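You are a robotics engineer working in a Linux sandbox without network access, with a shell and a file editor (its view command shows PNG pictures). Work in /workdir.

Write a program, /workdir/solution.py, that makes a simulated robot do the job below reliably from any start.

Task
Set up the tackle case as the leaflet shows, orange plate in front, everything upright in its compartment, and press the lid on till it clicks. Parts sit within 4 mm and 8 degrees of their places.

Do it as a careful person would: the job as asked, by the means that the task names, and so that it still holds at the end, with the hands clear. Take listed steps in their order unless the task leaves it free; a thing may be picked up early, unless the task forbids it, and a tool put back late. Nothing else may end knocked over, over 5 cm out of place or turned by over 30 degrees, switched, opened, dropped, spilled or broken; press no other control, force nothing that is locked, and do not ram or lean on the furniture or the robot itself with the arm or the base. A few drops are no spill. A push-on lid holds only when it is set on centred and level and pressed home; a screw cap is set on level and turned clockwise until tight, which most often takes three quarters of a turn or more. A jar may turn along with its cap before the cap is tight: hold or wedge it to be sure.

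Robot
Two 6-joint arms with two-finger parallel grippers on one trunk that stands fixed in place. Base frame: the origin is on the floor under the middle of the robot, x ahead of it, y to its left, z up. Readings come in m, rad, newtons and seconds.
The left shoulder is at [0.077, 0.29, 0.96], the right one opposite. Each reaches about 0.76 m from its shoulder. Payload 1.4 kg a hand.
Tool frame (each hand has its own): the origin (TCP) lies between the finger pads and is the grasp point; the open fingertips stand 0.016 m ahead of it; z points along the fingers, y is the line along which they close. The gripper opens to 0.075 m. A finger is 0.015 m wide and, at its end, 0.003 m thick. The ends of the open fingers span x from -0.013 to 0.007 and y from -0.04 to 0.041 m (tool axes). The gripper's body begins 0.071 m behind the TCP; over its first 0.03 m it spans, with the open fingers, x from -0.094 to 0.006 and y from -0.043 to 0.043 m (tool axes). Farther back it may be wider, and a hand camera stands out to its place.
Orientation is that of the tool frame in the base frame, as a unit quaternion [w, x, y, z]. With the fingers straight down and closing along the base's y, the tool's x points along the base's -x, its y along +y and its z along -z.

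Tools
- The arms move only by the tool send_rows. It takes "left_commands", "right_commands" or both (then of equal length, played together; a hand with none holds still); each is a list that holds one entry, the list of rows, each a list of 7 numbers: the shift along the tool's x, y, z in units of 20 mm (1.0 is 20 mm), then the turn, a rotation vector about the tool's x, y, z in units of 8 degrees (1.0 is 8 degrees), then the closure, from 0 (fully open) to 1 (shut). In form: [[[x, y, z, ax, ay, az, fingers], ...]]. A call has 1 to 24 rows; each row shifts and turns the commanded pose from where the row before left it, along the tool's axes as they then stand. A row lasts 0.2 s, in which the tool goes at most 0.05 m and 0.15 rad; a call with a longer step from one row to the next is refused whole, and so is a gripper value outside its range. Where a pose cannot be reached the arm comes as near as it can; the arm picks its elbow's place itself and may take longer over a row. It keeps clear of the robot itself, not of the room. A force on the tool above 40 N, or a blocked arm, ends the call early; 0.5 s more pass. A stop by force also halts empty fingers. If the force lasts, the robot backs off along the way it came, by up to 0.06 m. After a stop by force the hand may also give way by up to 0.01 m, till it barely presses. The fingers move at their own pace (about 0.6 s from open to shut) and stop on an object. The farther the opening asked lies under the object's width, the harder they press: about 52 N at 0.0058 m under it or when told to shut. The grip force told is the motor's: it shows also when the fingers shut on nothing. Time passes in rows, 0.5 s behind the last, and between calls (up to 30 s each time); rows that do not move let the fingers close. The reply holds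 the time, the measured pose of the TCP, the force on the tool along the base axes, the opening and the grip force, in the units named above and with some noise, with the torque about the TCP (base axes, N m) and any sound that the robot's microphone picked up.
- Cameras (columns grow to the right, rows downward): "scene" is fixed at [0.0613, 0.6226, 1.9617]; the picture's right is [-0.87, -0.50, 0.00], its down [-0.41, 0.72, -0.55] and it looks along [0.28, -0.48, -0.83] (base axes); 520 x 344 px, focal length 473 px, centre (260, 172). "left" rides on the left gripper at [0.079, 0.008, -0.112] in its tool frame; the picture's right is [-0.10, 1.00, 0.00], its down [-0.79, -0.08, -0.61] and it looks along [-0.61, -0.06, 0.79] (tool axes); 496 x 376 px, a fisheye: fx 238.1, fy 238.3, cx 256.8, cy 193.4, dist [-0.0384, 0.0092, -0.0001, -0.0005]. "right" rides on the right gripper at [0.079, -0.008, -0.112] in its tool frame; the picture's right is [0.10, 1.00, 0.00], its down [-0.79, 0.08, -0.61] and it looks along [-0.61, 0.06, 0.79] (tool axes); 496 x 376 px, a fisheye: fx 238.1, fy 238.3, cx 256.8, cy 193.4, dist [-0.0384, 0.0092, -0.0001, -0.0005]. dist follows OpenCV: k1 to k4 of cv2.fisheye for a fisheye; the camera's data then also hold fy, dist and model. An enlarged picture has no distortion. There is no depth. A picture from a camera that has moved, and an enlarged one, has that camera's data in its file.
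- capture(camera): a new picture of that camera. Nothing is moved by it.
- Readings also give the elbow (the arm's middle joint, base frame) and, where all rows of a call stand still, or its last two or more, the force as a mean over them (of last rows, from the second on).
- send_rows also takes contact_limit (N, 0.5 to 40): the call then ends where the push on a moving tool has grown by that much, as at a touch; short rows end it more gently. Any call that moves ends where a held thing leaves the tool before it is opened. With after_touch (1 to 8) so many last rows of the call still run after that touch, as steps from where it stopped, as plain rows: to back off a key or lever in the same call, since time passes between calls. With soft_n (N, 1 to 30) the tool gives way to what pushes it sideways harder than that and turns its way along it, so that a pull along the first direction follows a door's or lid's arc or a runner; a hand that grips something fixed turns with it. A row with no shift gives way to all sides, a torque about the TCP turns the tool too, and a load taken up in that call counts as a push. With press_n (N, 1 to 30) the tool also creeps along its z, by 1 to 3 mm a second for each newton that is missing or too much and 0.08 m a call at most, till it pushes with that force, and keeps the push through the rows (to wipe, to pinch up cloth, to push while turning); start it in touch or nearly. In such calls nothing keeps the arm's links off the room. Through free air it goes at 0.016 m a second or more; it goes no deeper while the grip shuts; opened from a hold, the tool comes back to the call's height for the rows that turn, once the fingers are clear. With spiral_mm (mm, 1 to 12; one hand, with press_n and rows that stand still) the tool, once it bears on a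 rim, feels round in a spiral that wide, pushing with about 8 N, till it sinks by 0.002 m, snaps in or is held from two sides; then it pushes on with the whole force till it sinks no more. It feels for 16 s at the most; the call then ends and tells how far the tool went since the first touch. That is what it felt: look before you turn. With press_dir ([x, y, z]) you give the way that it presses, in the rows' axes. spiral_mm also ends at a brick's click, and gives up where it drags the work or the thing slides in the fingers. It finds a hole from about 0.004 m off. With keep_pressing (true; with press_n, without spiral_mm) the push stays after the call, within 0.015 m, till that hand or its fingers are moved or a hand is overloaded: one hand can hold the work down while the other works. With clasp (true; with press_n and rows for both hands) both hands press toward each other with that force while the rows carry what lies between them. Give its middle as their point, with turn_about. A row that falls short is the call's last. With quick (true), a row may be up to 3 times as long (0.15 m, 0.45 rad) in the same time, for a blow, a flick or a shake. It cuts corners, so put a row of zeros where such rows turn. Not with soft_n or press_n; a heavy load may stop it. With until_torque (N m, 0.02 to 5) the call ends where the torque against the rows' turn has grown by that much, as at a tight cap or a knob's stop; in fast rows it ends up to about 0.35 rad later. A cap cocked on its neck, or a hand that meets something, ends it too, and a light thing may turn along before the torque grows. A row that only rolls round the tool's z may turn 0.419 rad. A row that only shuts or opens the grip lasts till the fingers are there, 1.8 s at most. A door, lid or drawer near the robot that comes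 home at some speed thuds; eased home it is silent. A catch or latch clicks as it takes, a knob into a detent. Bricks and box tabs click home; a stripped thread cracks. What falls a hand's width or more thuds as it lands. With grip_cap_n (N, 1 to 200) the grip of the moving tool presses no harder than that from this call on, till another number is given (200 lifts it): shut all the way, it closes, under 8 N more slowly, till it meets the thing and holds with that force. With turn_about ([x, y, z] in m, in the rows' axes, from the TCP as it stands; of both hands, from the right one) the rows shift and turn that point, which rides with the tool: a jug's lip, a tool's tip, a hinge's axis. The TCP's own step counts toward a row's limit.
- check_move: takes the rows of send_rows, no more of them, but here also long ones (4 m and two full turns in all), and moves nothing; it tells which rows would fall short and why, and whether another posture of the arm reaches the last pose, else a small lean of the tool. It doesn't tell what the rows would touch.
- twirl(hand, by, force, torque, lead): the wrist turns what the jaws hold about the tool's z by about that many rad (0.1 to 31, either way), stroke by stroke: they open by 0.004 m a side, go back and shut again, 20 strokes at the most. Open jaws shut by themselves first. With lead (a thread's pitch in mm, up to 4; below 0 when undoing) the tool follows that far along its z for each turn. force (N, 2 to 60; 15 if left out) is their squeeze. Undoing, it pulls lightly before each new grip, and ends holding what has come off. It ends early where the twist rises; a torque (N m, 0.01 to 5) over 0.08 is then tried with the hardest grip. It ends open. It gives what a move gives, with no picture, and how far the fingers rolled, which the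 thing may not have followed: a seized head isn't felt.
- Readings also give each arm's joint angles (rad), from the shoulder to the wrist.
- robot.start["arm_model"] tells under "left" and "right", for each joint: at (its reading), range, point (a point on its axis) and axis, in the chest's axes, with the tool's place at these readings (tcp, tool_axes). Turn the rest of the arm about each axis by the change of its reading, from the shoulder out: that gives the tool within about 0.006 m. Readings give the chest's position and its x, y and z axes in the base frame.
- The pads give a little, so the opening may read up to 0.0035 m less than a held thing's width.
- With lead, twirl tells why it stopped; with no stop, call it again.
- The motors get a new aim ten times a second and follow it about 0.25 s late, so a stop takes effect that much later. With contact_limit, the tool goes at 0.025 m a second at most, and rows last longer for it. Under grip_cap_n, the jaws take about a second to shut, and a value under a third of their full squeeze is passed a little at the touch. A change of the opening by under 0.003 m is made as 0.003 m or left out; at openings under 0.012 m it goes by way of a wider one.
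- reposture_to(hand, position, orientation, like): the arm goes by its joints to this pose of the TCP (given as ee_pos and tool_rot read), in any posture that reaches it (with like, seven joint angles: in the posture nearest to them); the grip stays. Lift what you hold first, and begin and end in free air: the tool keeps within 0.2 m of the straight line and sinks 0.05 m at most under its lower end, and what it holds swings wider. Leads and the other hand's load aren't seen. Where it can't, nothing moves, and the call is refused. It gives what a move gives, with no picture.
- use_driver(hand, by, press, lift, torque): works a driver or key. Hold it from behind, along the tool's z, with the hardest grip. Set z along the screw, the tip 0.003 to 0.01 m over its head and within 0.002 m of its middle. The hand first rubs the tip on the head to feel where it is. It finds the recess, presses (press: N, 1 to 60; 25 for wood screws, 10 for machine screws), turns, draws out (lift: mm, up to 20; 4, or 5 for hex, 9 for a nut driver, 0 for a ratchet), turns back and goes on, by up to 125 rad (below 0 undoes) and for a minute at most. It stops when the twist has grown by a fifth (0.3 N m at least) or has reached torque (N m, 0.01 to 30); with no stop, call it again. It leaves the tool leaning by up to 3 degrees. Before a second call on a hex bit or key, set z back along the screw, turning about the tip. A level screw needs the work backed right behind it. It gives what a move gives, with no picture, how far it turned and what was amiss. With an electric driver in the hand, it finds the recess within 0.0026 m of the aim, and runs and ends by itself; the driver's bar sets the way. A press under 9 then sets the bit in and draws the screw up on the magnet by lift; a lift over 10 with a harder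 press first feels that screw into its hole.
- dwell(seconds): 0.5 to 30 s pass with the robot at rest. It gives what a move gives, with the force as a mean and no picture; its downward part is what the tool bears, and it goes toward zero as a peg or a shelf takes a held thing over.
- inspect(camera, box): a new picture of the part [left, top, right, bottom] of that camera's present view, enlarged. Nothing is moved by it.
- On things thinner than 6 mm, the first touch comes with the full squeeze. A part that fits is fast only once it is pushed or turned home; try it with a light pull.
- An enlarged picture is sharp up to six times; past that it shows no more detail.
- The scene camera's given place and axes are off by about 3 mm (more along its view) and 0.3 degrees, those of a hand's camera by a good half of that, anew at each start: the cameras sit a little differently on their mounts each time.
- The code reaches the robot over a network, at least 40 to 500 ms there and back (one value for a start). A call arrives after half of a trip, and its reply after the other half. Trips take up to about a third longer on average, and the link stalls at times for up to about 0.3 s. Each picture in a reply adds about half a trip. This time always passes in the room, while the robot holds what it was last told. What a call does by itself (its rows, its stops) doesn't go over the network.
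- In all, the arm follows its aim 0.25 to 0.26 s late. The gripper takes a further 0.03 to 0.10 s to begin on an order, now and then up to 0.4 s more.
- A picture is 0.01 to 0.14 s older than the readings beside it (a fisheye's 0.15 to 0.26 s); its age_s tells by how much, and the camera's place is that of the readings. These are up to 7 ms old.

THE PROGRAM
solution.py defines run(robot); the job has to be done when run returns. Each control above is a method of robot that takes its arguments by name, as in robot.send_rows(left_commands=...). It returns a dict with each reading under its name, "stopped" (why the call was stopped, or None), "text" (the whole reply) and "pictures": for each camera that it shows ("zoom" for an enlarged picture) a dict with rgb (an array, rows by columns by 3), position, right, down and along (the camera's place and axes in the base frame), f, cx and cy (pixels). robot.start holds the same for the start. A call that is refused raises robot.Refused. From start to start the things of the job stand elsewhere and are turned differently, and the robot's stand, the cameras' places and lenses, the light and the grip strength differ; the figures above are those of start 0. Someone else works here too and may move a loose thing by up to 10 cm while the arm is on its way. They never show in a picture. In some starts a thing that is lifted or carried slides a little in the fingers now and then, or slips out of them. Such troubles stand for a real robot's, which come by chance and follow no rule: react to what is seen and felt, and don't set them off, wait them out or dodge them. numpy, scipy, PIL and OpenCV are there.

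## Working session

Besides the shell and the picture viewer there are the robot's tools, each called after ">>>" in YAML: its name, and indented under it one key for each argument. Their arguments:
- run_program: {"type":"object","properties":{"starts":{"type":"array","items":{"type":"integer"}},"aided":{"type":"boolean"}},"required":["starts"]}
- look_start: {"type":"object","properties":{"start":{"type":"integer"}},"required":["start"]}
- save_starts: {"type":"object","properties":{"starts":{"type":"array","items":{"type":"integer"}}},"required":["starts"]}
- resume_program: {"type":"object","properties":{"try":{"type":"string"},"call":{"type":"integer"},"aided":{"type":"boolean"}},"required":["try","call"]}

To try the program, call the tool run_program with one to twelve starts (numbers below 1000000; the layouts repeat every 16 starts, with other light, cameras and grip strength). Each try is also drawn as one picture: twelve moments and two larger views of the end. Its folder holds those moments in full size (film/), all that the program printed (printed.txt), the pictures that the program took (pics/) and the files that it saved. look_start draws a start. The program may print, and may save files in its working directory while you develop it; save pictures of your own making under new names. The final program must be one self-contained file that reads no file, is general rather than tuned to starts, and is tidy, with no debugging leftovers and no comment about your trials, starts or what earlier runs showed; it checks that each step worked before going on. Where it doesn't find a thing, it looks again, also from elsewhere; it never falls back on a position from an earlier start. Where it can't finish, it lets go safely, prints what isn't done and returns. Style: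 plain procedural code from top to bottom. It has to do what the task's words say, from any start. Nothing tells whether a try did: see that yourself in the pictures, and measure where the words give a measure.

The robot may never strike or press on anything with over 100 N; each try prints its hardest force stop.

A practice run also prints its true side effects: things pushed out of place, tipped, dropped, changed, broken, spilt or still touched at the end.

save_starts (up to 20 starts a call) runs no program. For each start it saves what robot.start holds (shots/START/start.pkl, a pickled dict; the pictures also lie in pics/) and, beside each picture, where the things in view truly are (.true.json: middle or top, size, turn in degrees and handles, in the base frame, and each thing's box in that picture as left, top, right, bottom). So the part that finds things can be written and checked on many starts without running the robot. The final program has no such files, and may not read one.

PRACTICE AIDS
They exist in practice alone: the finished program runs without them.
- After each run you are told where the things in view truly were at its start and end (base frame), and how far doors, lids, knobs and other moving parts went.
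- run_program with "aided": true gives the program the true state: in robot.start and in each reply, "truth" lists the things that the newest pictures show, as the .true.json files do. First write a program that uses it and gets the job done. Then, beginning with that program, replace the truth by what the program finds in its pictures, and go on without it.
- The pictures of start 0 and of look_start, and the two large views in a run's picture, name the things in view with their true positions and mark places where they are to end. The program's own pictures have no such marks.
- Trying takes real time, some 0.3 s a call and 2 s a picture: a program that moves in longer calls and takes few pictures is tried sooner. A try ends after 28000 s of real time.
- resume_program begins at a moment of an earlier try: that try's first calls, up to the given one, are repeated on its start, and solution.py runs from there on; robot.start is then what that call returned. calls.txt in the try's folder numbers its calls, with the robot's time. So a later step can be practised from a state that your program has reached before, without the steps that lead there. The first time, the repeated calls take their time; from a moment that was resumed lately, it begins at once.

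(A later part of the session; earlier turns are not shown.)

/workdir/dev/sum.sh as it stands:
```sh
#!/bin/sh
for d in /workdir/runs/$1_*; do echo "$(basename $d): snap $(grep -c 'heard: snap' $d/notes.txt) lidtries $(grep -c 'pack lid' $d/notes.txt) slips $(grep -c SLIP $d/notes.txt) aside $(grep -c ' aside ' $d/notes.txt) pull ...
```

```bash
cd /workdir; dev/sum.sh 067; tail -15 runs/067_start154/notes.txt; echo; tail -15 runs/067_start160/notes.txt; cat src/e_work.py | sed -n 1,420p
```

```text
067_start154: snap 0 lidtries 3 slips 0 aside 8 pull 0 packs 21 stops 0 moved 0 heard: 
067_start155: snap 1 lidtries 1 slips 0 aside 4 pull 0 packs 18 stops 0 moved 0 heard:       1 heard: snap 
067_start156: snap 1 lidtries 1 slips 1 aside 6 pull 0 packs 23 stops 1 moved 0 heard:       1 heard: snap 
067_start157: snap 1 lidtries 1 slips 0 aside 8 pull 0 packs 19 stops 0 moved 0 heard:       1 heard: snap 
067_start158: snap 1 lidtries 2 slips 2 aside 6 pull 0 packs 23 stops 2 moved 0 heard:       1 heard: snap 
067_start159: snap 1 lidtries 1 slips 0 aside 5 pull 0 packs 21 stops 0 moved 0 heard:       1 heard: snap 
067_start160: snap 0 lidtries 1 slips 0 aside 2 pull 0 packs 19 stops 0 moved 0 heard: 
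067_start161: snap 1 lidtries 1 slips 0 aside 5 pull 0 packs 20 stops 0 moved 0 heard:       1 heard: snap 
862 measure 0.99 0.67 1
865 measure 0.97 0.66 0.84
868 sunk [ 0.1  0.5 -0.2 -0.8  2.2  3.4]
869 width 0.0137
881 up 0.03 [-5.6 -0.9 -7.8]
885 pack lid None
885 aside lid [ 0.75  -0.392] ('right', array([ 0.54 , -0.549]), np.float64(2.6))
889 measure 0.98 0.67 1
892 measure 0.99 0.66 0.83
895 sunk [-2.2  0.5 -0.4  3.4 -0.2 -0.5]
896 width 0.0137
914 measure 0.93 0.41 1
914 grip [-0.8 -0.4 -0.7  1.4  3.   4.6]
920 laid [ 0.  -0.4 -0.1 -3.7  1.  -3.7]
923 up 0.032 [-22.5  -2.8 -10.6]
718 up 0.044 [ -3.9   0.9 -14.4]
724 measure 0.87 1 0.96
724 in place purple weight [-2.7 -0.2 -0.8  0.  -0.  -0. ] None
727 measure 0.8 1 0.96
727 in place purple weight [-2.6 -0.4 -0.7  0.  -0.   0. ] None
727 CK 727
727 pack lid ('right', array([ 0.631, -0.494]), np.float64(4.2), 30)
731 measure 1 0.75 1
734 measure 1 0.74 1
737 sunk [ 1.6 -0.1  0.2 -0.7  0.9 -0.6]
738 width 0.0137
754 measure 1 0.45 0.82
754 grip [-0.1 -0.2  0.3 -1.  -0.3 -3.7]
760 laid [-0.2  0.4 -0.2 -1.4  3.1  2.7]
763 up 0.032 [ -6.8   0.7 -13.3]# ---------------------------------------------------------------- getting about

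PARKING = (0.30, 0.42, 0.24, 10, 12)
CASE_LOOKOUTS = [(0.46, 0.08, 0.25, -25, 17), (0.40, 0.16, 0.26, -40, 20), (0.50, 0.22, 0.26, -10, 22)]
TABLE_LOOKOUTS = [(0.46, 0.08, 0.25, -25, 17), (0.34, 0.10, 0.22, -28, 12), (0.50, 0.34, 0.25, 0, 20), PARKING]
MORE_LOOKOUTS = [(0.58, 0.12, 0.18, -15, 38), (0.60, 0.38, 0.18, 5, 38), (0.46, 0.55, 0.20, 25, 20),
                 (0.42, 0.28, 0.16, 25, 8), (0.40, 0.00, 0.16, -40, 10), (0.28, 0.24, 0.16, -10, 0)]
CALIBRATION_VIEWS = [(0.06, 0.48, 0.05, 0.17, -50, 22), (0.08, 0.48, 0, 0.16, 15, 25), (0, 0.56, 0.04, 0.2, -20, 40)]


def lookout(arm, x, y, z, yaw, lean):
    """A pose of the left tool, mirrored for the right one; angles in degrees."""
    return pose([x, y * arm.side, z], attitude(yaw * arm.side * DEG, lean * DEG))


def other(w, arm):
    return w.arms[arm is w.arms[0]]


def nearer(w, point):
    return w.arms[int(point[1] < 0)]


def above(arm, T):
    """The pose over T at which this hand and what it holds pass over everything."""
    if not arm.held:
        return hovering(T)
    return hovering(T, apply(arm.held.pose, footprint(arm.held.sort.extent)))


def drawn_in(arm, T, reach):
    """Tool pose T, moved towards the arm's base until it is within that reach."""
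    out = T[:2, 3] - arm.base[:2]
    return pose([*(out * min(reach / norm(out) - 1, 0)), 0]) @ T


def at_ease(w, arm, T):
    """Tool pose T, moved towards the arm's base until the elbow is well bent."""
    while joints_for(w, arm, T)[2] < 0.7:
        T = drawn_in(arm, T, norm(T[:2, 3] - arm.base[:2]) - 0.01)
    return T


def rise(w, arm):
    """Goes up until the hand passes over everything; at the end of its reach, inwards as well."""
    goal = above(arm, tool_pose(w, arm))
    for attempt in range(8):
        if tool_pose(w, arm)[2, 3] > goal[2, 3] - 0.011:
            return get_in_step(w, arm)
        if attempt and strain(w, arm, goal) == np.inf:
            goal = drawn_in(arm, goal, norm(goal[:2, 3] - arm.base[:2]) - 0.015)
        glide(w, arm, goal, pace=0.015, free=False)
        arm.aim = arm.aim if arm.in_step else arm.q
    raise Unfinished(f"the {arm.hand} hand is stuck")


def travel(w, arm, T):
    """Goes up, then over to the target. After a stop it goes on more slowly."""
    for pace in (0.03, 0.02, 0.01, 0.005):
        rise(w, arm)
        if glide(w, arm, T, pace=pace):
            return
    raise Unfinished(f"the {arm.hand} arm is blocked")


def descend(w, arm, T, *heights):
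    """Comes down over a tool pose by way of those heights, mending its aim at each."""
    for height in heights:
        far = norm(gap(tool_pose(w, arm), raised(T, height))[:3]) > 0.025
        if not (glide(w, arm, raised(T, height), pace=0.012) if far else inch(w, arm, raised(T, height))):
            break


def step_back(w, arm):
    """Sends an arm to its post, out of the other one's way."""
    post = lookout(arm, *PARKING) if arm.post is None else arm.post
    if norm(gap(tool_pose(w, arm), post)[:3]) > 0.025:
        travel(w, arm, post)


def visit(w, arm, T):
    step_back(w, other(w, arm))
    travel(w, arm, T)


# ---------------------------------------------------------------- looking


def find_case(w, arm):
    """Looks for the case from where the hand is, then from lookouts. Returns a picture of it."""
    for place in [None] + CASE_LOOKOUTS:
        if place:
            visit(w, arm, lookout(arm, *place))
        view = snap(w, arm)
        if (w.spread[CASE_STATE, CASE_STATE][0, 0] < 0.05 ** 2 and track_case(w, view)) or spot_case(w, view):
            return view
    raise Unfinished("the case was not found")


def calibrate(w, arm):
    """Learns the errors of an arm and its camera by looking at the case from several sides that have to agree."""
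    visit(w, arm, lookout(arm, *CASE_LOOKOUTS[0]))
    set_opening(w, arm, FULL_OPENING)
    balance(w, arm)
    before = w.state.copy(), w.spread.copy()
    for attempt in range(4):
        views, found = [find_case(w, arm)], [case_pose(w)[:2, 3]]
        for back, farthest, aside, *stance in CALIBRATION_VIEWS:
            x, y = found[-1]
            travel(w, arm, lookout(arm, min(x - back, farthest), max(y * arm.side + aside, 0), *stance))
            views.append(find_case(w, arm))
            found.append(case_pose(w)[:2, 3])
        note("calibrated", np.ptp(found, axis=0) * 1000)
        if np.ptp(found, axis=0).max() < 0.02:
            return seat_camera(w, arm, views)
        w.state, w.spread = before[0].copy(), before[1].copy()
        loosen_case(w, 0.05 * attempt, 0.3 * attempt)
    raise Unfinished("the views of the case do not agree")


def plate_in_front(w, arm):
    """Whether the side of the case that faces the robot bears the orange plate."""
    x, y, yaw = w.state[CASE_STATE]
    shares = []
    for aside in (0.03, -0.03):
        visit(w, arm, pose([min(x - 0.14, 0.45), y + aside, 0.16], attitude(-0.3 * arm.side, 15 * DEG)))
        view = find_case(w, arm)
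        shares.append(share_of(view, "orange", apply(case_pose(w) @ flat(0, 0, wrap(yaw, np.pi) - yaw), PLATE)))
    return np.mean(shares) > 0.35


def look(w, arm):
    """Keeps the case and the loose things up to date from where the hand is. Returns the picture."""
    view = snap(w, arm)
    track_case(w, view)
    notice(w, view)
    return view


def overlook(w, point, height, aside):
    """Brings the nearer hand to where its camera looks steeply down on a point; returns its arm."""
    arm = nearer(w, point)
    out = point - arm.base[:2]
    reach = np.clip(norm(out), 0.25, 0.6)
    yaw, lean = np.arctan2(out[1], out[0]), np.interp(reach, [0.42, 0.6], [8, 36]) * DEG
    T = pose([*(arm.base[:2] + out / norm(out) * reach), height], attitude(yaw + aside, lean))
    visit(w, arm, at_ease(w, arm, T))
    return arm


def peer(w, point):
    """Brings the nearer hand to where its camera is straight above a point, to see past the walls; returns its arm."""
    arm = nearer(w, point)
    turns = attitude(*(grid(np.arange(-105, 106, 15), [-20, -10, 0], np.arange(-40, 41, 10)) * DEG).T)
    poses = pose(np.r_[point, 0.22] - turns @ arm.mount[:3, 3], turns)
    down = pixels(arm.lens, -(poses @ arm.mount)[:, 2, :3])
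    costs = strain(w, arm, poses) + (norm(down - [arm.lens["cx"], arm.lens["cy"]], axis=1) / 100) ** 2
    costs += 0.1 * np.maximum(70 - down[:, 1], 0) + 0.5 * w.random.random(len(costs))
    if costs.min() > 10:
        return overlook(w, point, 0.16, 0)
    visit(w, arm, poses[costs.argmin()])
    return arm


def missing(w):
    """The sorts of which fewer loose ones are known than places wait for."""
    waiting = [each.sort for each in w.places if not each.filled]
    return [sort for sort in waiting if sum(each is sort for each in waiting) > len(loose(w, sort))]


def survey(w, lookouts, enough=lambda: False):
    """Looks over the table with both hands in turn, until it has seen enough. Returns the pictures."""
    views = []
    for arm in sorted(free_arms(w), key=lambda arm: arm.side * tool_pose(w, arm)[1, 3]):
        for place in lookouts:
            if not enough():
                visit(w, arm, lookout(arm, *place))
                views.append(look(w, arm))
    return views


def find(w, sort):
    """The loose things of a sort. If none is known, it searches the table and the case."""
    for lookouts in (TABLE_LOOKOUTS, TABLE_LOOKOUTS + MORE_LOOKOUTS):
        survey(w, lookouts, lambda: loose(w, sort))
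        w.upset |= not loose(w, sort)
        for point in grid([0.04, -0.04], [0.07, -0.07], [0]):
            if not loose(w, sort):
                look(w, peer(w, apply(case_pose(w), point[None])[0, :2]))
    if not loose(w, sort):
        raise Unfinished(f"no {sort.name} was found")
    return loose(w, sort)


def measure(w, arm, parts, T, spread, least=0.45):
    """The pose of a thing near T, from an enlarged picture; None if it is not there."""
    points = apply(T, np.vstack([shape for _, shape in parts]))
    view = snap(w, arm, points.mean(0), norm(points - points.mean(0), axis=1).max() + 0.012)
    T, agrees, in_view = fit_outline(w, view, parts, T, spread)
    fill = filled(w, view, parts, T)
    note("measure", round(agrees, 2), round(in_view, 2), round(fill, 2))
    return T if agrees > least and in_view > 0.25 and fill > 0.1 and agrees + fill > 0.9 else None


def forget(w, thing):
    w.things = [each for each in w.things if each is not thing]


def still_there(w, arm, thing):
    """Measures a thing from close by; forgets it if it is not there. After several attempts, it may have fallen."""
    T = measure(w, arm, thing.sort.parts, thing.pose, leeway(thing.sort, thing.pose, 0.004))
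    if T is None:
        forget(w, thing)
        w.upset |= w.restless > 0.8
        return False
    thing.pose, thing.doubt = T, 0.0
    return True


# ---------------------------------------------------------------- taking and laying

def gripped(arm, sort):
    """Whether the fingers stand as far apart as that sort of thing is wide."""
    slack = 0.01 if sort is LID else 0.004 if sort.rightings and sort.upright is not DIVIDERS else 0.0006
    return sort.thinnest < arm.width < 2 * sort.half[1] + slack


def check_grip(w, arm):
    """Measures how the held thing sits in the fingers."""
    held = arm.held
    spread = [0.003, 0.003, 0.0015, 0, 0, 0.08 * (held.sort.symmetry > 0)]
    T = measure(w, arm, held.sort.parts, tool_pose(w, arm) @ held.pose, spread, 0.6 if held.sort is LID else 0.45)
    if T is not None:
        note("grip", offset(inv(tool_pose(w, arm) @ held.pose) @ T) * 1000)
        held.pose = inv(tool_pose(w, arm)) @ T


def after_slip(w, arm):
    """Clears the hand that has lost its load, and looks where that fell."""
    T, arm.held, w.upset = tool_pose(w, arm), None, True
    note("SLIP", tool_pose(w, arm)[:3, 3])
    rise(w, arm)
    set_opening(w, arm, FULL_OPENING)
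    for each in w.arms:
        each.post = None
    if in_case(w, flat(*T[:2, 3]), 0.02):
        look(w, peer(w, T[:2, 3]))
    for height, aside in ((0.2, -0.3), (0.13, 0.2)):
        look(w, overlook(w, T[:2, 3], height, aside))


def let_go(w, arm, width):
    """Opens the fingers, but not so far that they wedge between walls, and draws them off slowly."""
    least = 2 * arm.held.sort.half[1] + 0.001 if arm.held else 0
    off = -tool_pose(w, arm)[:3, 2] if arm.held and arm.held.sort.rightings else np.array([0, 0, 0.7])
    arm.held = arm.post = None
    set_opening(w, arm, width)
    if arm.width < width - 0.0006:
        note("wedged", width, arm.width)
        set_opening(w, arm, max(arm.width - 0.0025, least))
    T = tool_pose(w, arm)
    for length in (0.01, 0.026):
        inch(w, arm, pose(length * off) @ T, pace=0.004, free=False)
    note("up", width, gap(tool_pose(w, arm), T)[:3] @ T[:3, :3] * 1000)
    rise(w, arm)


def take(w, plan):
    """Picks a thing up, unless a closer look shows it elsewhere than planned. In the case, a wall may hide a thing
    that has been measured before. Tells whether it is held."""
    arm, thing, planned = plan.arm, plan.thing, plan.thing.pose
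    giver, handed = other(w, arm), planned[2, 3] > 0.1
    if giver.post is not None and norm(gap(giver.post, planned)[:2]) < 0.25 and not handed:
        giver.post = None
    visit(w, arm, hovering(planned @ plan.approach))
    set_opening(w, arm, plan.width)
    look(w, arm)
    top = thing.sort.height - thing.sort.grip_height + 0.012
    for heights in ((top + 0.012, top + 0.006), (top, 0.4 * top, 0)):
        there = still_there(w, arm, thing) or (in_case(w, planned) and thing.doubt == 0)
        if not there or thing.sort is not plan.sort or apart(thing.pose, planned, 0.007, 0.12):
            return False
        descend(w, arm, thing.pose @ plan.approach, *heights)
    sunk = inv(thing.pose @ plan.approach) @ tool_pose(w, arm)
    note("sunk", offset(sunk) * 1000)
    if norm(sunk[:3, 3]) > 0.005:
        return False
    lies_flat = thing.sort.height < 0.005
    if lies_flat:
        inch(w, arm, raised(thing.pose @ plan.approach, -0.005), free=False)
    squeeze(w, arm, 50 if thing.sort in (DIVIDERS, LID) else 10 if lies_flat else 20)
    note("width", arm.width)
    if not gripped(arm, thing.sort):
        let_go(w, arm, plan.width)
        return False
    if handed:
        let_go(w, giver, FULL_OPENING)
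    forget(w, thing)
    remaining = offset(inv(thing.pose @ plan.approach) @ tool_pose(w, arm)) * [1, 0, 1, 0, 1, 0]
    arm.held = SimpleNamespace(sort=thing.sort, pose=inv(plan.hold @ nudge(remaining)), home=thing.pose)
    try:
        rise(w, arm)
    except Unfinished:
        glide(w, arm, thing.pose @ plan.hold, pace=0.01, free=False)
        let_go(w, arm, plan.width)
        return False
    if thing.sort is LID:
        arm.post = raised(drawn_in(arm, above(arm, thing.pose @ plan.hold), 0.45), 0.02)
        travel(w, arm, arm.post)
    return True


def lay(w, arm, goal):
    """Sets the held thing down at the pose that goal() gives."""
    sort = arm.held.sort

    def tool(height):
        return raised(goal() @ inv(arm.held.pose), height)

    if in_case(w, goal()):
        arrive(w, arm, lambda: tool(0))
    else:
        travel(w, arm, above(arm, tool(0)))
    check_grip(w, arm)
    descend(w, arm, tool(0), 0.04, 0.022)
    for _ in range(4):
        descend(w, arm, tool(0), 0.013, 0.008, 0.004)
        inch(w, arm, tool(0.0005), free=False)
        miss = gap(tool_pose(w, arm) @ arm.held.pose, goal())
        note("laid", miss * 1000)
        if norm(miss[:2]) < (0.0013 if in_case(w, goal()) else 0.01) or miss[2] > 0.006:
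            break
    widths = [opening_for(sort, spare) for spare in (0.009, 0.007, 0.005, 0.004, 0.003)]
    roomy = [width for width in widths if crowding(tool_pose(w, arm), width, obstacles(w)) < 3]
    let_go(w, arm, max(roomy + [opening_for(sort, RELEASE_GAP)]))
    if not in_case(w, goal()) and not sort.rightings:
        w.things.append(sighting(sort, flat(*goal()[:2, 3], heading(goal())), doubt=1.0, merit=0.5))


def put_down(w, arm):
    """Lays what a hand holds on a free spot of the table that it reaches with ease."""
    held = arm.held
    spots, costs = free_spots(w, sighting(held.sort, tool_pose(w, arm) @ held.pose), [])
    goals = np.vstack([held.home[None], (spots[:, None] @ lays(held.sort)[0]).reshape(-1, 4, 4)])
    costs = np.r_[50, np.repeat(costs, len(lays(held.sort)[0]))]
    costs += sum(strain(w, arm, raised(goals @ inv(held.pose), height)) for height in (0, TRAVEL_HEIGHT))
    lay(w, arm, lambda: goals[costs.argmin()])


def relay(w, plan):
    """Carries out a plan for moving a thing on the table, unless the spot has been taken meanwhile."""
    arm, goal = plan.arm, plan.goal @ plan.turn
    if take(w, plan):
        travel(w, arm, above(arm, goal @ inv(arm.held.pose)))
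        look(w, arm)
        if touching(w, plan.sort, goal):
            put_down(w, arm)
        else:
            lay(w, arm, lambda: goal)
        w.tried.append((plan.sort, plan.thing.pose))
        look(w, arm)


def set_aside(w, thing, zone, onward=None):
    """Tries once to move a thing to a free spot outside a zone, from which it can go on to the onward pose."""
    plan = detour(w, thing, zone, onward)
    note("aside", thing.sort.name, thing.pose[:2, 3], plan and (plan.arm.hand, plan.goal[:2, 3].round(3), round(plan.cost, 1)))
    if thing.sort is LID and (plan is None or plan.cost > 9) and draw_in(w, thing):
        return
    if plan is not None:
        return relay(w, plan)
    if thing.sort.name in WAISTS and in_case(w, thing.pose):
        thing.sort, thing.pose = WAISTS[thing.sort.name], thing.pose @ WAIST
        return set_aside(w, thing, zone)
    if onward is not None:
        clear_access(w, thing)
    look_closer(w, thing)


def clear_access(w, thing):
    """Moves what bars an easy grip on a thing: a small part, or else the case."""
    poses, widths, costs = min((taking_costs(w, arm, thing, []) for arm in w.arms), key=lambda each: each[2].min())
    slant, grip = np.unravel_index(np.argmin(costs + w.restless * w.random.random(costs.shape)), costs.shape)
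    hand = apply(poses[slant, grip], np.vstack([finger_points(widths[slant]), body_points()]))
    for part in small_parts(w):
        if part is not thing and clearance(hand, prisms_of(part.sort, part.pose)) < 0.007:
            return set_aside(w, part, [prism(pose(point), (0.01, 0.01), RIM) for point in hand[hand[:, 2] < RIM][::12]])
    if not in_case(w, thing.pose) and clearance(hand, swept([case_pose(w)])) < 0.007:
        side = (inv(case_pose(w)) @ thing.pose)[:2, 3]
        away = case_pose(w) @ flat(*-0.02 * np.sign(side) * (np.abs(side) > CASE_HALF))
        stand_case(w, away if in_case(w, thing.pose, 0.035) else None)


def set_upright(w, thing):
    """Turns a fallen thing a step towards upright, or else lays it where that can be done."""
    for turn in thing.sort.rightings:
        plan = detour(w, thing, [], None, turn)
        note("right", thing.sort.name, thing.pose[:2, 3], round(heading(thing.pose) / DEG), plan and (plan.arm.hand, plan.goal[:2, 3].round(3), round(plan.cost, 1), round(np.arccos(-plan.hold[2, 2]) / DEG)))
        if plan is not None and plan.cost < 12 + w.restless:
            return relay(w, plan)
    spots, costs = free_spots(w, thing, [])
    costs += reaching_costs(w, thing.sort, spots, turn).min((0, 2))
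    set_aside(w, thing, [], spots[costs.argmin()] @ turn)


def doubtful(w, thing):
    """Once anything has fallen, a small part seen only from afar may lie otherwise than it seems."""
    return w.upset and thing.doubt > 0 and thing.sort not in (DIVIDERS, LID)


def look_closer(w, thing):
    """Finds out anew what a thing is and how it lies, from an enlarged picture."""
    point = thing.pose[:2, 3]
    arm = peer(w, point) if in_case(w, thing.pose) else overlook(w, point, 0.11, w.random.uniform(-0.3, 0.3))
    track_case(w, snap(w, arm))
    forget(w, thing)
    notice(w, snap(w, arm, thing.pose[:3, 3], thing.sort.half[0] + 0.03))
    look(w, arm)
    for each in w.things:
        each.doubt *= not overlap(each, thing)
```

```bash
cd /workdir; sed -n 420,820p src/e_work.py
```

```text
        each.doubt *= not overlap(each, thing)
    note("closer", [(each.sort.name, round(each.merit, 2)) for each in loose(w, thing.sort.upright)])


# ---------------------------------------------------------------- the case

def slide_case(w, stroke):
    """Grips a wall of the case and slides it along the stroke's route."""
    arm, start = stroke.arm, stroke.route[0]
    visit(w, arm, hovering(start @ stroke.hold))
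    set_opening(w, arm, WALL_OPENING)
    notice(w, find_case(w, arm))
    if norm(gap(case_pose(w), start)[:2]) > 0.012 or blocking(w, stroke.route):
        return
    travel(w, arm, hovering(case_pose(w) @ stroke.hold))
    descend(w, arm, case_pose(w) @ stroke.hold, 0.022, 0)
    if 0.001 < squeeze(w, arm, 50) < 0.006:
        hold = inv(case_pose(w)) @ tool_pose(w, arm)
        glide(w, arm, *(stroke.route[1:] @ hold), pace=0.015, free=False)
        moved = tool_pose(w, arm) @ inv(hold)
        w.state[CASE_STATE] = *moved[:2, 3], heading(moved)
    loosen_case(w, 0.005, 0.05)
    let_go(w, arm, WALL_OPENING)
    notice(w, find_case(w, arm))


def stand_case(w, goal=None):
    """Slides the case, clearing its way first, until its places are within reach and its plate is in front."""
    for _ in range(40):
        if goal is None or case_route(w, goal) is None:
            goal = best_stand(w)
            note("stand", w.state[CASE_STATE], goal is not None and np.r_[goal[:2, 3], heading(goal)])
        if goal is None:
            break
        if not apart(case_pose(w), goal, 0.008, 3 * DEG):
            w.stand = case_pose(w)
            return
        route = case_route(w, goal)
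        things = blocking(w, route)
        if things:
            unknown = len(missing(w))
            careful(set_aside, w, things[w.random.integers(len(things))], swept(route))
            survey(w, TABLE_LOOKOUTS + MORE_LOOKOUTS, lambda: len(missing(w)) <= unknown)
            continue
        stroke = best_stroke(w, route)
        if stroke.cost == np.inf:
            break
        note("stroke", stroke.arm.hand, stroke.hold[:2, 3], len(stroke.route), len(route))
        slide_case(w, stroke)
        note("case", w.state[CASE_STATE])
    raise Unfinished("the case could not be brought within reach")


def keep_stand(w):
    """Stands the case anew if it has been moved. Tells whether it had."""
    moved = apart(case_pose(w), w.stand, 0.025, 10 * DEG)
    if moved:
        note("MOVED", w.state[CASE_STATE])
        for arm in w.arms:
            arm.post = None
        survey(w, TABLE_LOOKOUTS)
        stand_case(w, w.stand)
    return moved


def arrive(w, arm, tool):
    """Brings a loaded hand over the case, to above the pose that tool() gives once the case has been seen."""
    visit(w, arm, above(arm, tool()))
    find_case(w, arm)
    if keep_stand(w):
        arrive(w, arm, tool)
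    visit(w, arm, above(arm, tool()))


def set_up_case(w):
    """Finds the case and everything else, and stands the case within reach with its plate in front."""
    for arm in w.arms:
        calibrate(w, arm)
    if not plate_in_front(w, nearer(w, w.state[CASE_STATE])):
        w.state[CASE_STATE][2] += np.pi
    w.edge = table_edge(survey(w, TABLE_LOOKOUTS))
    w.things = [thing for thing in w.things if thing.pose[0, 3] > w.edge]
    survey(w, MORE_LOOKOUTS, lambda: not missing(w))
    note("missing", [sort.name for sort in missing(w)], len(w.things), len(w.rack), w.edge)
    w.middle, w.back = case_pose(w)[1, 3], apply(case_pose(w), footprint(CASE_HALF))[:, 0].max() + 0.04
    stand_case(w)


# ---------------------------------------------------------------- dividers

def side_view(w, arm):
    """A tool pose at an end of the case, from which the camera sees the dividers' faces."""
    return case_pose(w) @ pose([0, 0.21 * arm.side, 0.235], attitude(-arm.side * np.pi / 2, 40 * DEG))


def watch_divider(w, arm):
    """Measures the held divider with the other hand's camera, which sees it from the side."""
    watcher = other(w, arm)
    track_case(w, snap(w, watcher))
    T = measure(w, watcher, DIVIDERS.parts, tool_pose(w, arm) @ arm.held.pose, [0.005, 0, 0.004, 0, 0.12, 0])
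    if T is not None:
        note("watched", offset(inv(tool_pose(w, arm) @ arm.held.pose) @ T) * 1000)
        arm.held.pose = inv(tool_pose(w, arm)) @ T
    return T is not None


def seated(w, watcher, target):
    """Looks whether a slot holds its divider, and no higher than it should."""
    find_case(w, watcher)
    T = case_pose(w) @ target.pose
    view = snap(w, watcher, T[:3, 3] + [0, 0, 0.025], 0.045)
    across = np.linspace(-0.018, 0.018, 9)
    face, over = [share_of(view, "orange", apply(T, grid(across, [-0.001 * watcher.side], heights)))
                  for heights in ([0.015, 0.025, 0.033], [0.039])]
    note("seated", face, over)
    return face > 0.7 and not over > 0.3


def review_slot(w, target):
    """Looks whether a divider has dropped into a slot. One that sticks out is listed as loose."""
    watcher = w.arms[0]
    visit(w, watcher, side_view(w, watcher))
    target.filled = seated(w, watcher, target)
    for height in () if target.filled else (0.03, 0.012):
        guess = raised(case_pose(w) @ target.pose, height)
        T = measure(w, watcher, DIVIDERS.parts, guess, [0.005, 0.001, 0.008, 0.03, 0.2, 0.02])
        if T is not None:
            w.things = [thing for thing in w.things if not within(DIVIDERS, T, thing.pose[:3, 3], 0.03)]
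            w.things.append(sighting(DIVIDERS, T))
            break


def slot_in(w, plan, target):
    """Leads the held divider into its slot: near corner first, then against that wall until the far one drops."""
    arm, watcher = plan.arm, other(w, plan.arm)

    def tool(back, height, tilt):
        slot = pose(target.pose[:3, 3] * [1, 1, 0] + [back, aside, height], about(1, -tilt * DEG))
        return case_pose(w) @ slot @ plan.turn @ inv(arm.held.pose)

    def astray():
        return (inv(case_pose(w) @ target.pose) @ tool_pose(w, arm) @ arm.held.pose)[1, 3]

    def sunk(depth):
        return RIM - (tool_pose(w, arm) @ arm.held.pose)[2, 3] > depth

    for back, aside in 0.001 * np.array([(0, 0), (0, 0), (-1, -1), (0, 1), (-2, 0), (1.5, 0), (0, -2), (0, 2)]):
        arrive(w, arm, lambda: tool(back, RIM, 3))
        watcher.post = side_view(w, watcher)
        step_back(w, watcher)
        descend(w, arm, tool(back, RIM, 3), 0.014, 0.01)
        track_case(w, snap(w, arm))
        watch_divider(w, arm)
        for _ in range(4):
            descend(w, arm, tool(back, RIM, 3), 0.007, 0.004)
            if abs(astray() - aside) < 0.001:
                break
        for step in ((back, RIM - 0.005, 3), (-0.003, RIM - 0.007, 2), (-0.002, RIM - 0.016, 0)):
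            inch(w, arm, tool(*step), 0.0007, pace=0.004, free=False)
            note("slot", offset(inv(case_pose(w) @ target.pose) @ tool_pose(w, arm) @ arm.held.pose @ inv(plan.turn)) * 1000)
            if sunk(0.008):
                break
        loosen_case(w, 0.001, 0.005)
        if sunk(0.008) and abs(astray()) < 0.003:
            glide(w, arm, tool(0, CASE_FLOOR - 0.01, 0), pace=0.008, free=False)
            glide(w, arm, tool(0, CASE_FLOOR, 0), pace=0.008, free=False)
            note("depth", astray() * 1000)
            if sunk(0.03) and abs(astray()) < 0.0028:
                break
    else:
        raise Unfinished("a divider does not go into its slot")
    let_go(w, arm, opening_for(DIVIDERS, 0.007))


# ---------------------------------------------------------------- the lid

def draw_in(w, lid):
    """Drags a lid that lies awkwardly far off a little nearer. Tells whether there was a way to."""
    arm, planned = nearer(w, lid.pose[:2, 3]), lid.pose
    pull = best_pull(w, arm, lid) if norm(planned[:2, 3] - arm.base[:2]) > 0.57 else None
    if pull is None:
        return False
    note("pull", planned[:2, 3], heading(planned), pull[0][:3, 3], pull[1][:3, 3], np.arccos(-pull[0][2, 2]) / DEG)
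    visit(w, arm, hovering(pull[0]))
    set_opening(w, arm, FULL_OPENING)
    if still_there(w, arm, lid) and norm(gap(lid.pose, planned)[:2]) < 0.01:
        shift = pose([*gap(lid.pose, planned)[:2], 0])
        set_opening(w, arm, 0)
        descend(w, arm, shift @ pull[0], 0.025, 0.012, 0)
        glide(w, arm, *raised(shift @ pull, -0.008), pace=0.008, free=False)
        note("pulled", gap(tool_pose(w, arm), shift @ pull[1])[:3] * 1000)
        let_go(w, arm, 0)
        set_opening(w, arm, FULL_OPENING)
        forget(w, lid)
    look(w, arm)
    return True


def press(w, arm, **push):
    """Pushes straight down for two seconds."""
    send(w, arm, [arm.aim], rest=10, grip_cap_n=50, press_dir=(-tool_pose(w, arm)[2, :3]).tolist(), **push)
    arm.aim, arm.in_step = arm.q, False


def press_on(w, plan, target):
    """Sets the held lid on, in a loose grip that lets it settle, presses it and eases off. Tells whether it clicked."""
    arm = plan.arm

    def tool(height):
        return raised(case_pose(w) @ target.pose @ plan.turn @ inv(arm.held.pose), height)

    visit(w, arm, above(arm, tool(0)))
    if not track_case(w, snap(w, arm)):
        step_back(w, arm)
        find_case(w, other(w, arm))
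        keep_stand(w)
        visit(w, arm, above(arm, tool(0)))
    check_grip(w, arm)
    descend(w, arm, tool(0), 0.028, 0.022)
    track_case(w, snap(w, arm))
    for _ in range(5):
        descend(w, arm, tool(0), 0.018, 0.014)
        miss = gap(tool_pose(w, arm), tool(0))
        note("over", miss * 1000)
        if norm(miss[:2]) < 0.0014 and abs(miss[5]) < 0.01:
            break
    for height in (0.007, -0.001):
        inch(w, arm, tool(height), 0.0007, free=False, grip_cap_n=6)
        note("lid", gap(tool_pose(w, arm), tool(0)) * 1000)
    w.heard = ""
    for push in ({"press_n": 18}, {"press_n": 30}, {"press_n": 30, "spiral_mm": 5}):
        if "snap" not in w.heard:
            press(w, arm, **push)
            note("pressed", gap(tool_pose(w, arm), tool(0)) * 1000)
    press(w, arm, press_n=1)
    loosen_case(w, 0.001, 0.005)
    left = tool_pose(w, arm) @ arm.held.pose
    w.things.append(sighting(LID, flat(*left[:2, 3], heading(left), RIM - 0.002)))
    let_go(w, arm, opening_for(LID, 0.01))
    return "snap" in w.heard


# ---------------------------------------------------------------- packing

def in_place(w, target, allowed):
    """Looks whether a place holds its part; in doubt, a second time from elsewhere."""
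    misses, point = [], (case_pose(w) @ target.pose)[:2, 3]
    for height, aside, share in ((0.12, 0, 0.8), (0.1, 0.3, 1)):
        arm = overlook(w, point, height, aside)
        find_case(w, arm)
        T = measure(w, arm, target.sort.parts, case_pose(w) @ target.pose, leeway(target.sort, target.pose, 0.003))
        if T is not None:
            misses.append(offset(inv(case_pose(w) @ target.pose) @ T))
            note("in place", target.sort.name, misses[-1] * 1000, true_miss(target))
            miss = np.mean(misses, 0) / (share * allowed)
            if norm(miss[:2]) < 1 and abs(miss[2]) < 1.5 and abs(miss[5]) < 32:
                return True
    look(w, peer(w, point))
    return False


def careful(step, w, *details):
    """Does a step in which something is carried; if that slips, sees where it went."""
    try:
        step(w, *details)
    except Slipped as slip:
        after_slip(w, *slip.args)


def put_in(w, plan, target, allowed):
    """Carries out a plan for filling a place, and checks the outcome."""
    if not take(w, plan):
        return
    if target.sort is LID:
        target.filled = press_on(w, plan, target)
    elif target.sort is DIVIDERS:
        slot_in(w, plan, target)
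        target.filled = seated(w, other(w, plan.arm), target)
        w.upset |= not target.filled
    else:
        lay(w, plan.arm, lambda: case_pose(w) @ target.pose @ plan.turn)
        target.filled = in_place(w, target, allowed)
    if not target.filled:
        look(w, plan.arm)


def hand_over(w, lying, target):
    """Picks a flat divider up by its ends and stands it in the air, where the other hand takes it by its faces.
    One whose ends are not free is first moved by its long edges."""
    def effort(plan):
        fingers = (plan.goal @ plan.hold)[:3, 2]
        taking = strain(w, other(w, plan.arm), raised(plan.goal @ lying.sort.rest @ grips(DIVIDERS)[0], 0.03))
        return plan.cost + taking.min() + 10 * fingers[1] * plan.arm.side + 20 * max(-fingers[2], 0)

    stands = flat(*grid([0.38, 0.45], [-0.06, 0.06], np.arange(0, 360, 20) * DEG).T, 0.17) @ inv(lying.sort.rest)
    plan = min(transfers(w, lying, stands), key=effort, default=None)
    note("handover", lying.pose[:3, 3], round(heading(lying.pose) / DEG), plan and (plan.arm.hand, round(effort(plan), 1), (plan.goal @ plan.hold)[:3, 2].round(2)))
    if plan is None or lying.pose[2, 3] > 0.01:
        lying.sort, lying.pose = CROSSWISE_DIVIDER, lying.pose @ lying.sort.rest @ inv(CROSSWISE_DIVIDER.rest)
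        set_aside(w, lying, [])
        forget(w, lying)
        return
    if effort(plan) > 8 + w.restless:
        return set_aside(w, lying, [], flat(0.45, 0, 0, 0.17) @ lying.sort.rightings[0])
    if take(w, plan):
        giver = plan.arm
        giver.post = plan.goal @ plan.hold
        visit(w, giver, giver.post)
        standing = sighting(DIVIDERS, tool_pose(w, giver) @ giver.held.pose @ lying.sort.rest)
        for _ in range(4):
            for onward in transfers(w, standing, [case_pose(w) @ target.pose] if giver.held else []):
                put_in(w, onward, target, 0)
        if giver.held:
            giver.post = None
            put_down(w, giver)
            look(w, giver)


def advance(w, target, attempt):
    """Takes one step towards filling a place: clears it, rights the part, brings it nearer, or puts it in."""
    goal, allowed = case_pose(w) @ target.pose, min(0.0027 + 0.0002 * attempt, 0.0035)
    strays = [thing for thing in w.things if thing.sort.upright is not target.sort and in_case(w, thing.pose)]
    if w.upset and strays:
        return look_closer(w, strays[0]) if doubtful(w, strays[0]) else set_aside(w, strays[0], [])
    if w.upset and attempt and target.sort is DIVIDERS:
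        review_slot(w, target)
        if target.filled:
            return
    things = find(w, target.sort)
    things = ([thing for thing in things if in_case(w, thing.pose)]
              or [thing for thing in things if thing.sort is target.sort] or things)
    props = touching(w, things[0].sort, things[0].pose)
    if props and attempt % 3 == 2:
        return set_aside(w, props[0], [])
    if doubtful(w, things[0]):
        return look_closer(w, things[0])
    if things[0].sort is FLAT_DIVIDER:
        return hand_over(w, things[0], target)
    if things[0].sort.rightings:
        return set_upright(w, things[0])
    limit = 5 + attempt if target.sort is LID else 16
    plans = [plan for thing in things if thing.sort is target.sort for plan in transfers(w, thing, [goal])]
    plan = min((plan for plan in plans if plan.cost < limit), key=lambda plan: plan.cost, default=None)
    note("pack", target.sort.name, plan and (plan.arm.hand, plan.thing.pose[:2, 3].round(3), round(plan.cost, 1), round(np.arccos(-plan.hold[2, 2]) / DEG)))
    if plan is not None:
        return put_in(w, plan, target, allowed)
    if in_case(w, things[0].pose) and target.sort not in (DIVIDERS, LID):
        target.filled = in_place(w, target, 0.0035)
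    if not target.filled:
        set_aside(w, things[0], [], goal)


def pack(w, target):
    """Fills a place, in as many steps as it takes."""
    if target.sort is not DIVIDERS:
        for arm in w.arms:
            arm.post = None
    for attempt in range(24):
        keep_stand(w)
        w.restless = 0.3 * attempt
        careful(advance, w, target, attempt)
        if target.filled:
            w.things = [thing for thing in w.things if norm(gap(thing.pose, case_pose(w) @ target.pose)[:2]) > 0.015]
            checkpoint(w)
            return
    raise Unfinished(f"the {target.sort.name} could not be put in its place")


def fill_case(w):
    """Packs the parts in the leaflet's order. If anything has fallen, all are checked again before the lid goes on."""
    *parts, lid = w.places
    for review in (True, True, False):
        for target in parts:
            if not target.filled:
                pack(w, target)
        for target in parts:
            if review and w.upset and target.sort is not DIVIDERS:
                target.filled = False
                target.filled = in_place(w, target, 0.0037)
        if all(target.filled for target in parts):
            return pack(w, lid)


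def run(robot):
    w = begin(robot)
    try:
        set_up_case(w)
        checkpoint(w)
        fill_case(w)
    except (Unfinished, robot.Refused) as reason:
        print(f"Stopped: {reason}. Not in place:", ", ".join(each.sort.name for each in w.places if not each.filled))
    for arm in sorted(w.arms, key=lambda arm: not arm.held):
        try:
            if arm.held:
                careful(put_down, w, arm)
            arm.post = None
            step_back(w, arm)
        except (Unfinished, robot.Refused) as reason:
            print("The hand could not be cleared:", reason)
```

```bash
cd /workdir; cat dev/q20.py; tail -40 runs/067_start154/notes.txt | head -30; tail -12 runs/067_start160/calls.txt | cut -c1-200; cd dev; python3 q20.py ../runs/067_start160 755 766
```

```text
from lib import *
import sys
st,log=pickle.load(open(sys.argv[1]+'/log.pkl','rb'))
for i in range(int(sys.argv[2]),min(int(sys.argv[3]),len(log))):
        n,k,r,s=log[i]
        h=[x for x in k if 'commands' in x]
        if not h and n!='reposture_to': continue
        hh=h[0].split('_')[0] if h else k['hand']
        a=s['arms'][hh=='right']
        print(i+1,hh[0],len(k[h[0]][0]) if h else 'rep',np.array(r[hh+'_ee_pos']),np.array(r[hh+'_ft_force']).round(0),'q',np.array(r[hh+'_joint angles'])[[0,1,3,4,5,6]].round(2),'aim',a['aim'].round(2),(r['stopped'] or '')[:12],'OOR'*('out of reach' in r['text']))
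791 CK 791
791 pack purple weight ('left', array([0.417, 0.265]), np.float64(1.9), 10)
795 measure 0.72 1 0.98
798 measure 0.7 1 0.98
801 sunk [-1.7 -0.5 -0.6 -3.8 -0.8 -2.6]
802 width 0.0248
807 measure 0.81 0.61 0.99
807 grip [-0.1  0.2  0.2  2.2  1.2  0.3]
813 laid [  1.5  -1.8   1.9 -10.9  -4.4  -1.3]
817 laid [-0.3  0.5 -0.6  2.7  7.1 -0.1]
820 up 0.036 [ -4.    0.1 -19.2]
826 measure 0.88 1 0.96
826 in place purple weight [-2.5  1.1 -0.7 -0.  -0.  -0. ] None
829 measure 0.82 1 0.96
829 in place purple weight [-2.4  1.  -0.5  0.  -0.   0. ] None
829 CK 829
829 pack lid None
829 aside lid [ 0.753 -0.395] ('right', array([ 0.51 , -0.549]), np.float64(2.5))
835 measure 0.86 0.69 1
838 measure 0.97 0.66 0.84
841 sunk [-0.3  0.2  0.2 -1.7  1.2 -1. ]
842 width 0.0137
854 up 0.03 [-10.5  -0.4  -8.8]
858 pack lid None
858 aside lid [ 0.751 -0.393] ('right', array([ 0.48 , -0.579]), np.float64(2.7))
862 measure 0.99 0.67 1
865 measure 0.97 0.66 0.84
868 sunk [ 0.1  0.5 -0.2 -0.8  2.2  3.4]
869 width 0.0137
881 up 0.03 [-5.6 -0.9 -7.8]
754 1354.1 s inspect
755 1355.9 s send_rows
756 1357.7 s send_rows
757 1359.1 s send_rows
758 1360.3 s send_rows
759 1361.6 s send_rows
760 1362.8 s send_rows
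761 1364.1 s send_rows
762 1365.6 s send_rows
763 1367.4 s send_rows
764 1369.4 s send_rows
765 1374.5 s send_rows
756 r 4 [ 0.445 -0.699  0.793] [ 2. -3. -1.] q [-0.87  1.06  1.    0.71  1.16 -0.81] aim [-0.87  1.08  0.96  0.71 -0.41 -0.81]  
757 r 3 [ 0.445 -0.7    0.786] [ 1. -2. -1.] q [-0.87  1.06  1.03  0.67  1.16 -0.82] aim [-0.87  1.08  0.99  0.67 -0.41 -0.82]  
758 r 2 [ 0.444 -0.702  0.782] [ 1. -1.  0.] q [-0.87  1.06  1.04  0.65  1.16 -0.81] aim [-0.87  1.08  1.01  0.65 -0.41 -0.8 ]  
759 r 2 [ 0.445 -0.704  0.781] [-1.  1. -1.] q [-0.87  1.07  1.03  0.65  1.16 -0.81] aim [-0.87  1.1   0.99  0.65 -0.41 -0.81]  
760 r 2 [ 0.447 -0.706  0.779] [ 3. -5. -1.] q [-0.88  1.08  1.03  0.63  1.16 -0.81] aim [-0.87  1.11  1.01  0.63 -0.41 -0.81]  
761 r 2 [ 0.447 -0.706  0.778] [ 2. -4. -0.] q [-0.88  1.08  1.04  0.62  1.16 -0.81] aim [-0.88  1.09  1.01  0.64 -0.42 -0.82]  
762 r 3 [ 0.446 -0.704  0.782] [ 3. -5. -1.] q [-0.88  1.06  1.04  0.63  1.16 -0.81] aim [-0.88  1.07  1.01  0.65 -0.42 -0.82]  
763 r 5 [ 0.447 -0.704  0.793] [-0.  0. -3.] q [-0.87  1.05  1.02  0.66  1.16 -0.81] aim [-0.87  1.05  0.98  0.68 -0.42 -0.82]  
764 r 6 [ 0.448 -0.703  0.825] [-1.  2. -1.] q [-0.87  1.01  0.97  0.76  1.16 -0.81] aim [-0.87  1.01  0.93  0.78 -0.42 -0.81]  
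765 r 21 [ 0.31  -0.423  0.988] [ 2. -2.  0.] q [-0.47 -0.04  1.82  1.12  1.48 -0.29] aim [-0.46 -0.04  1.82  1.12 -0.08 -0.29]  
```

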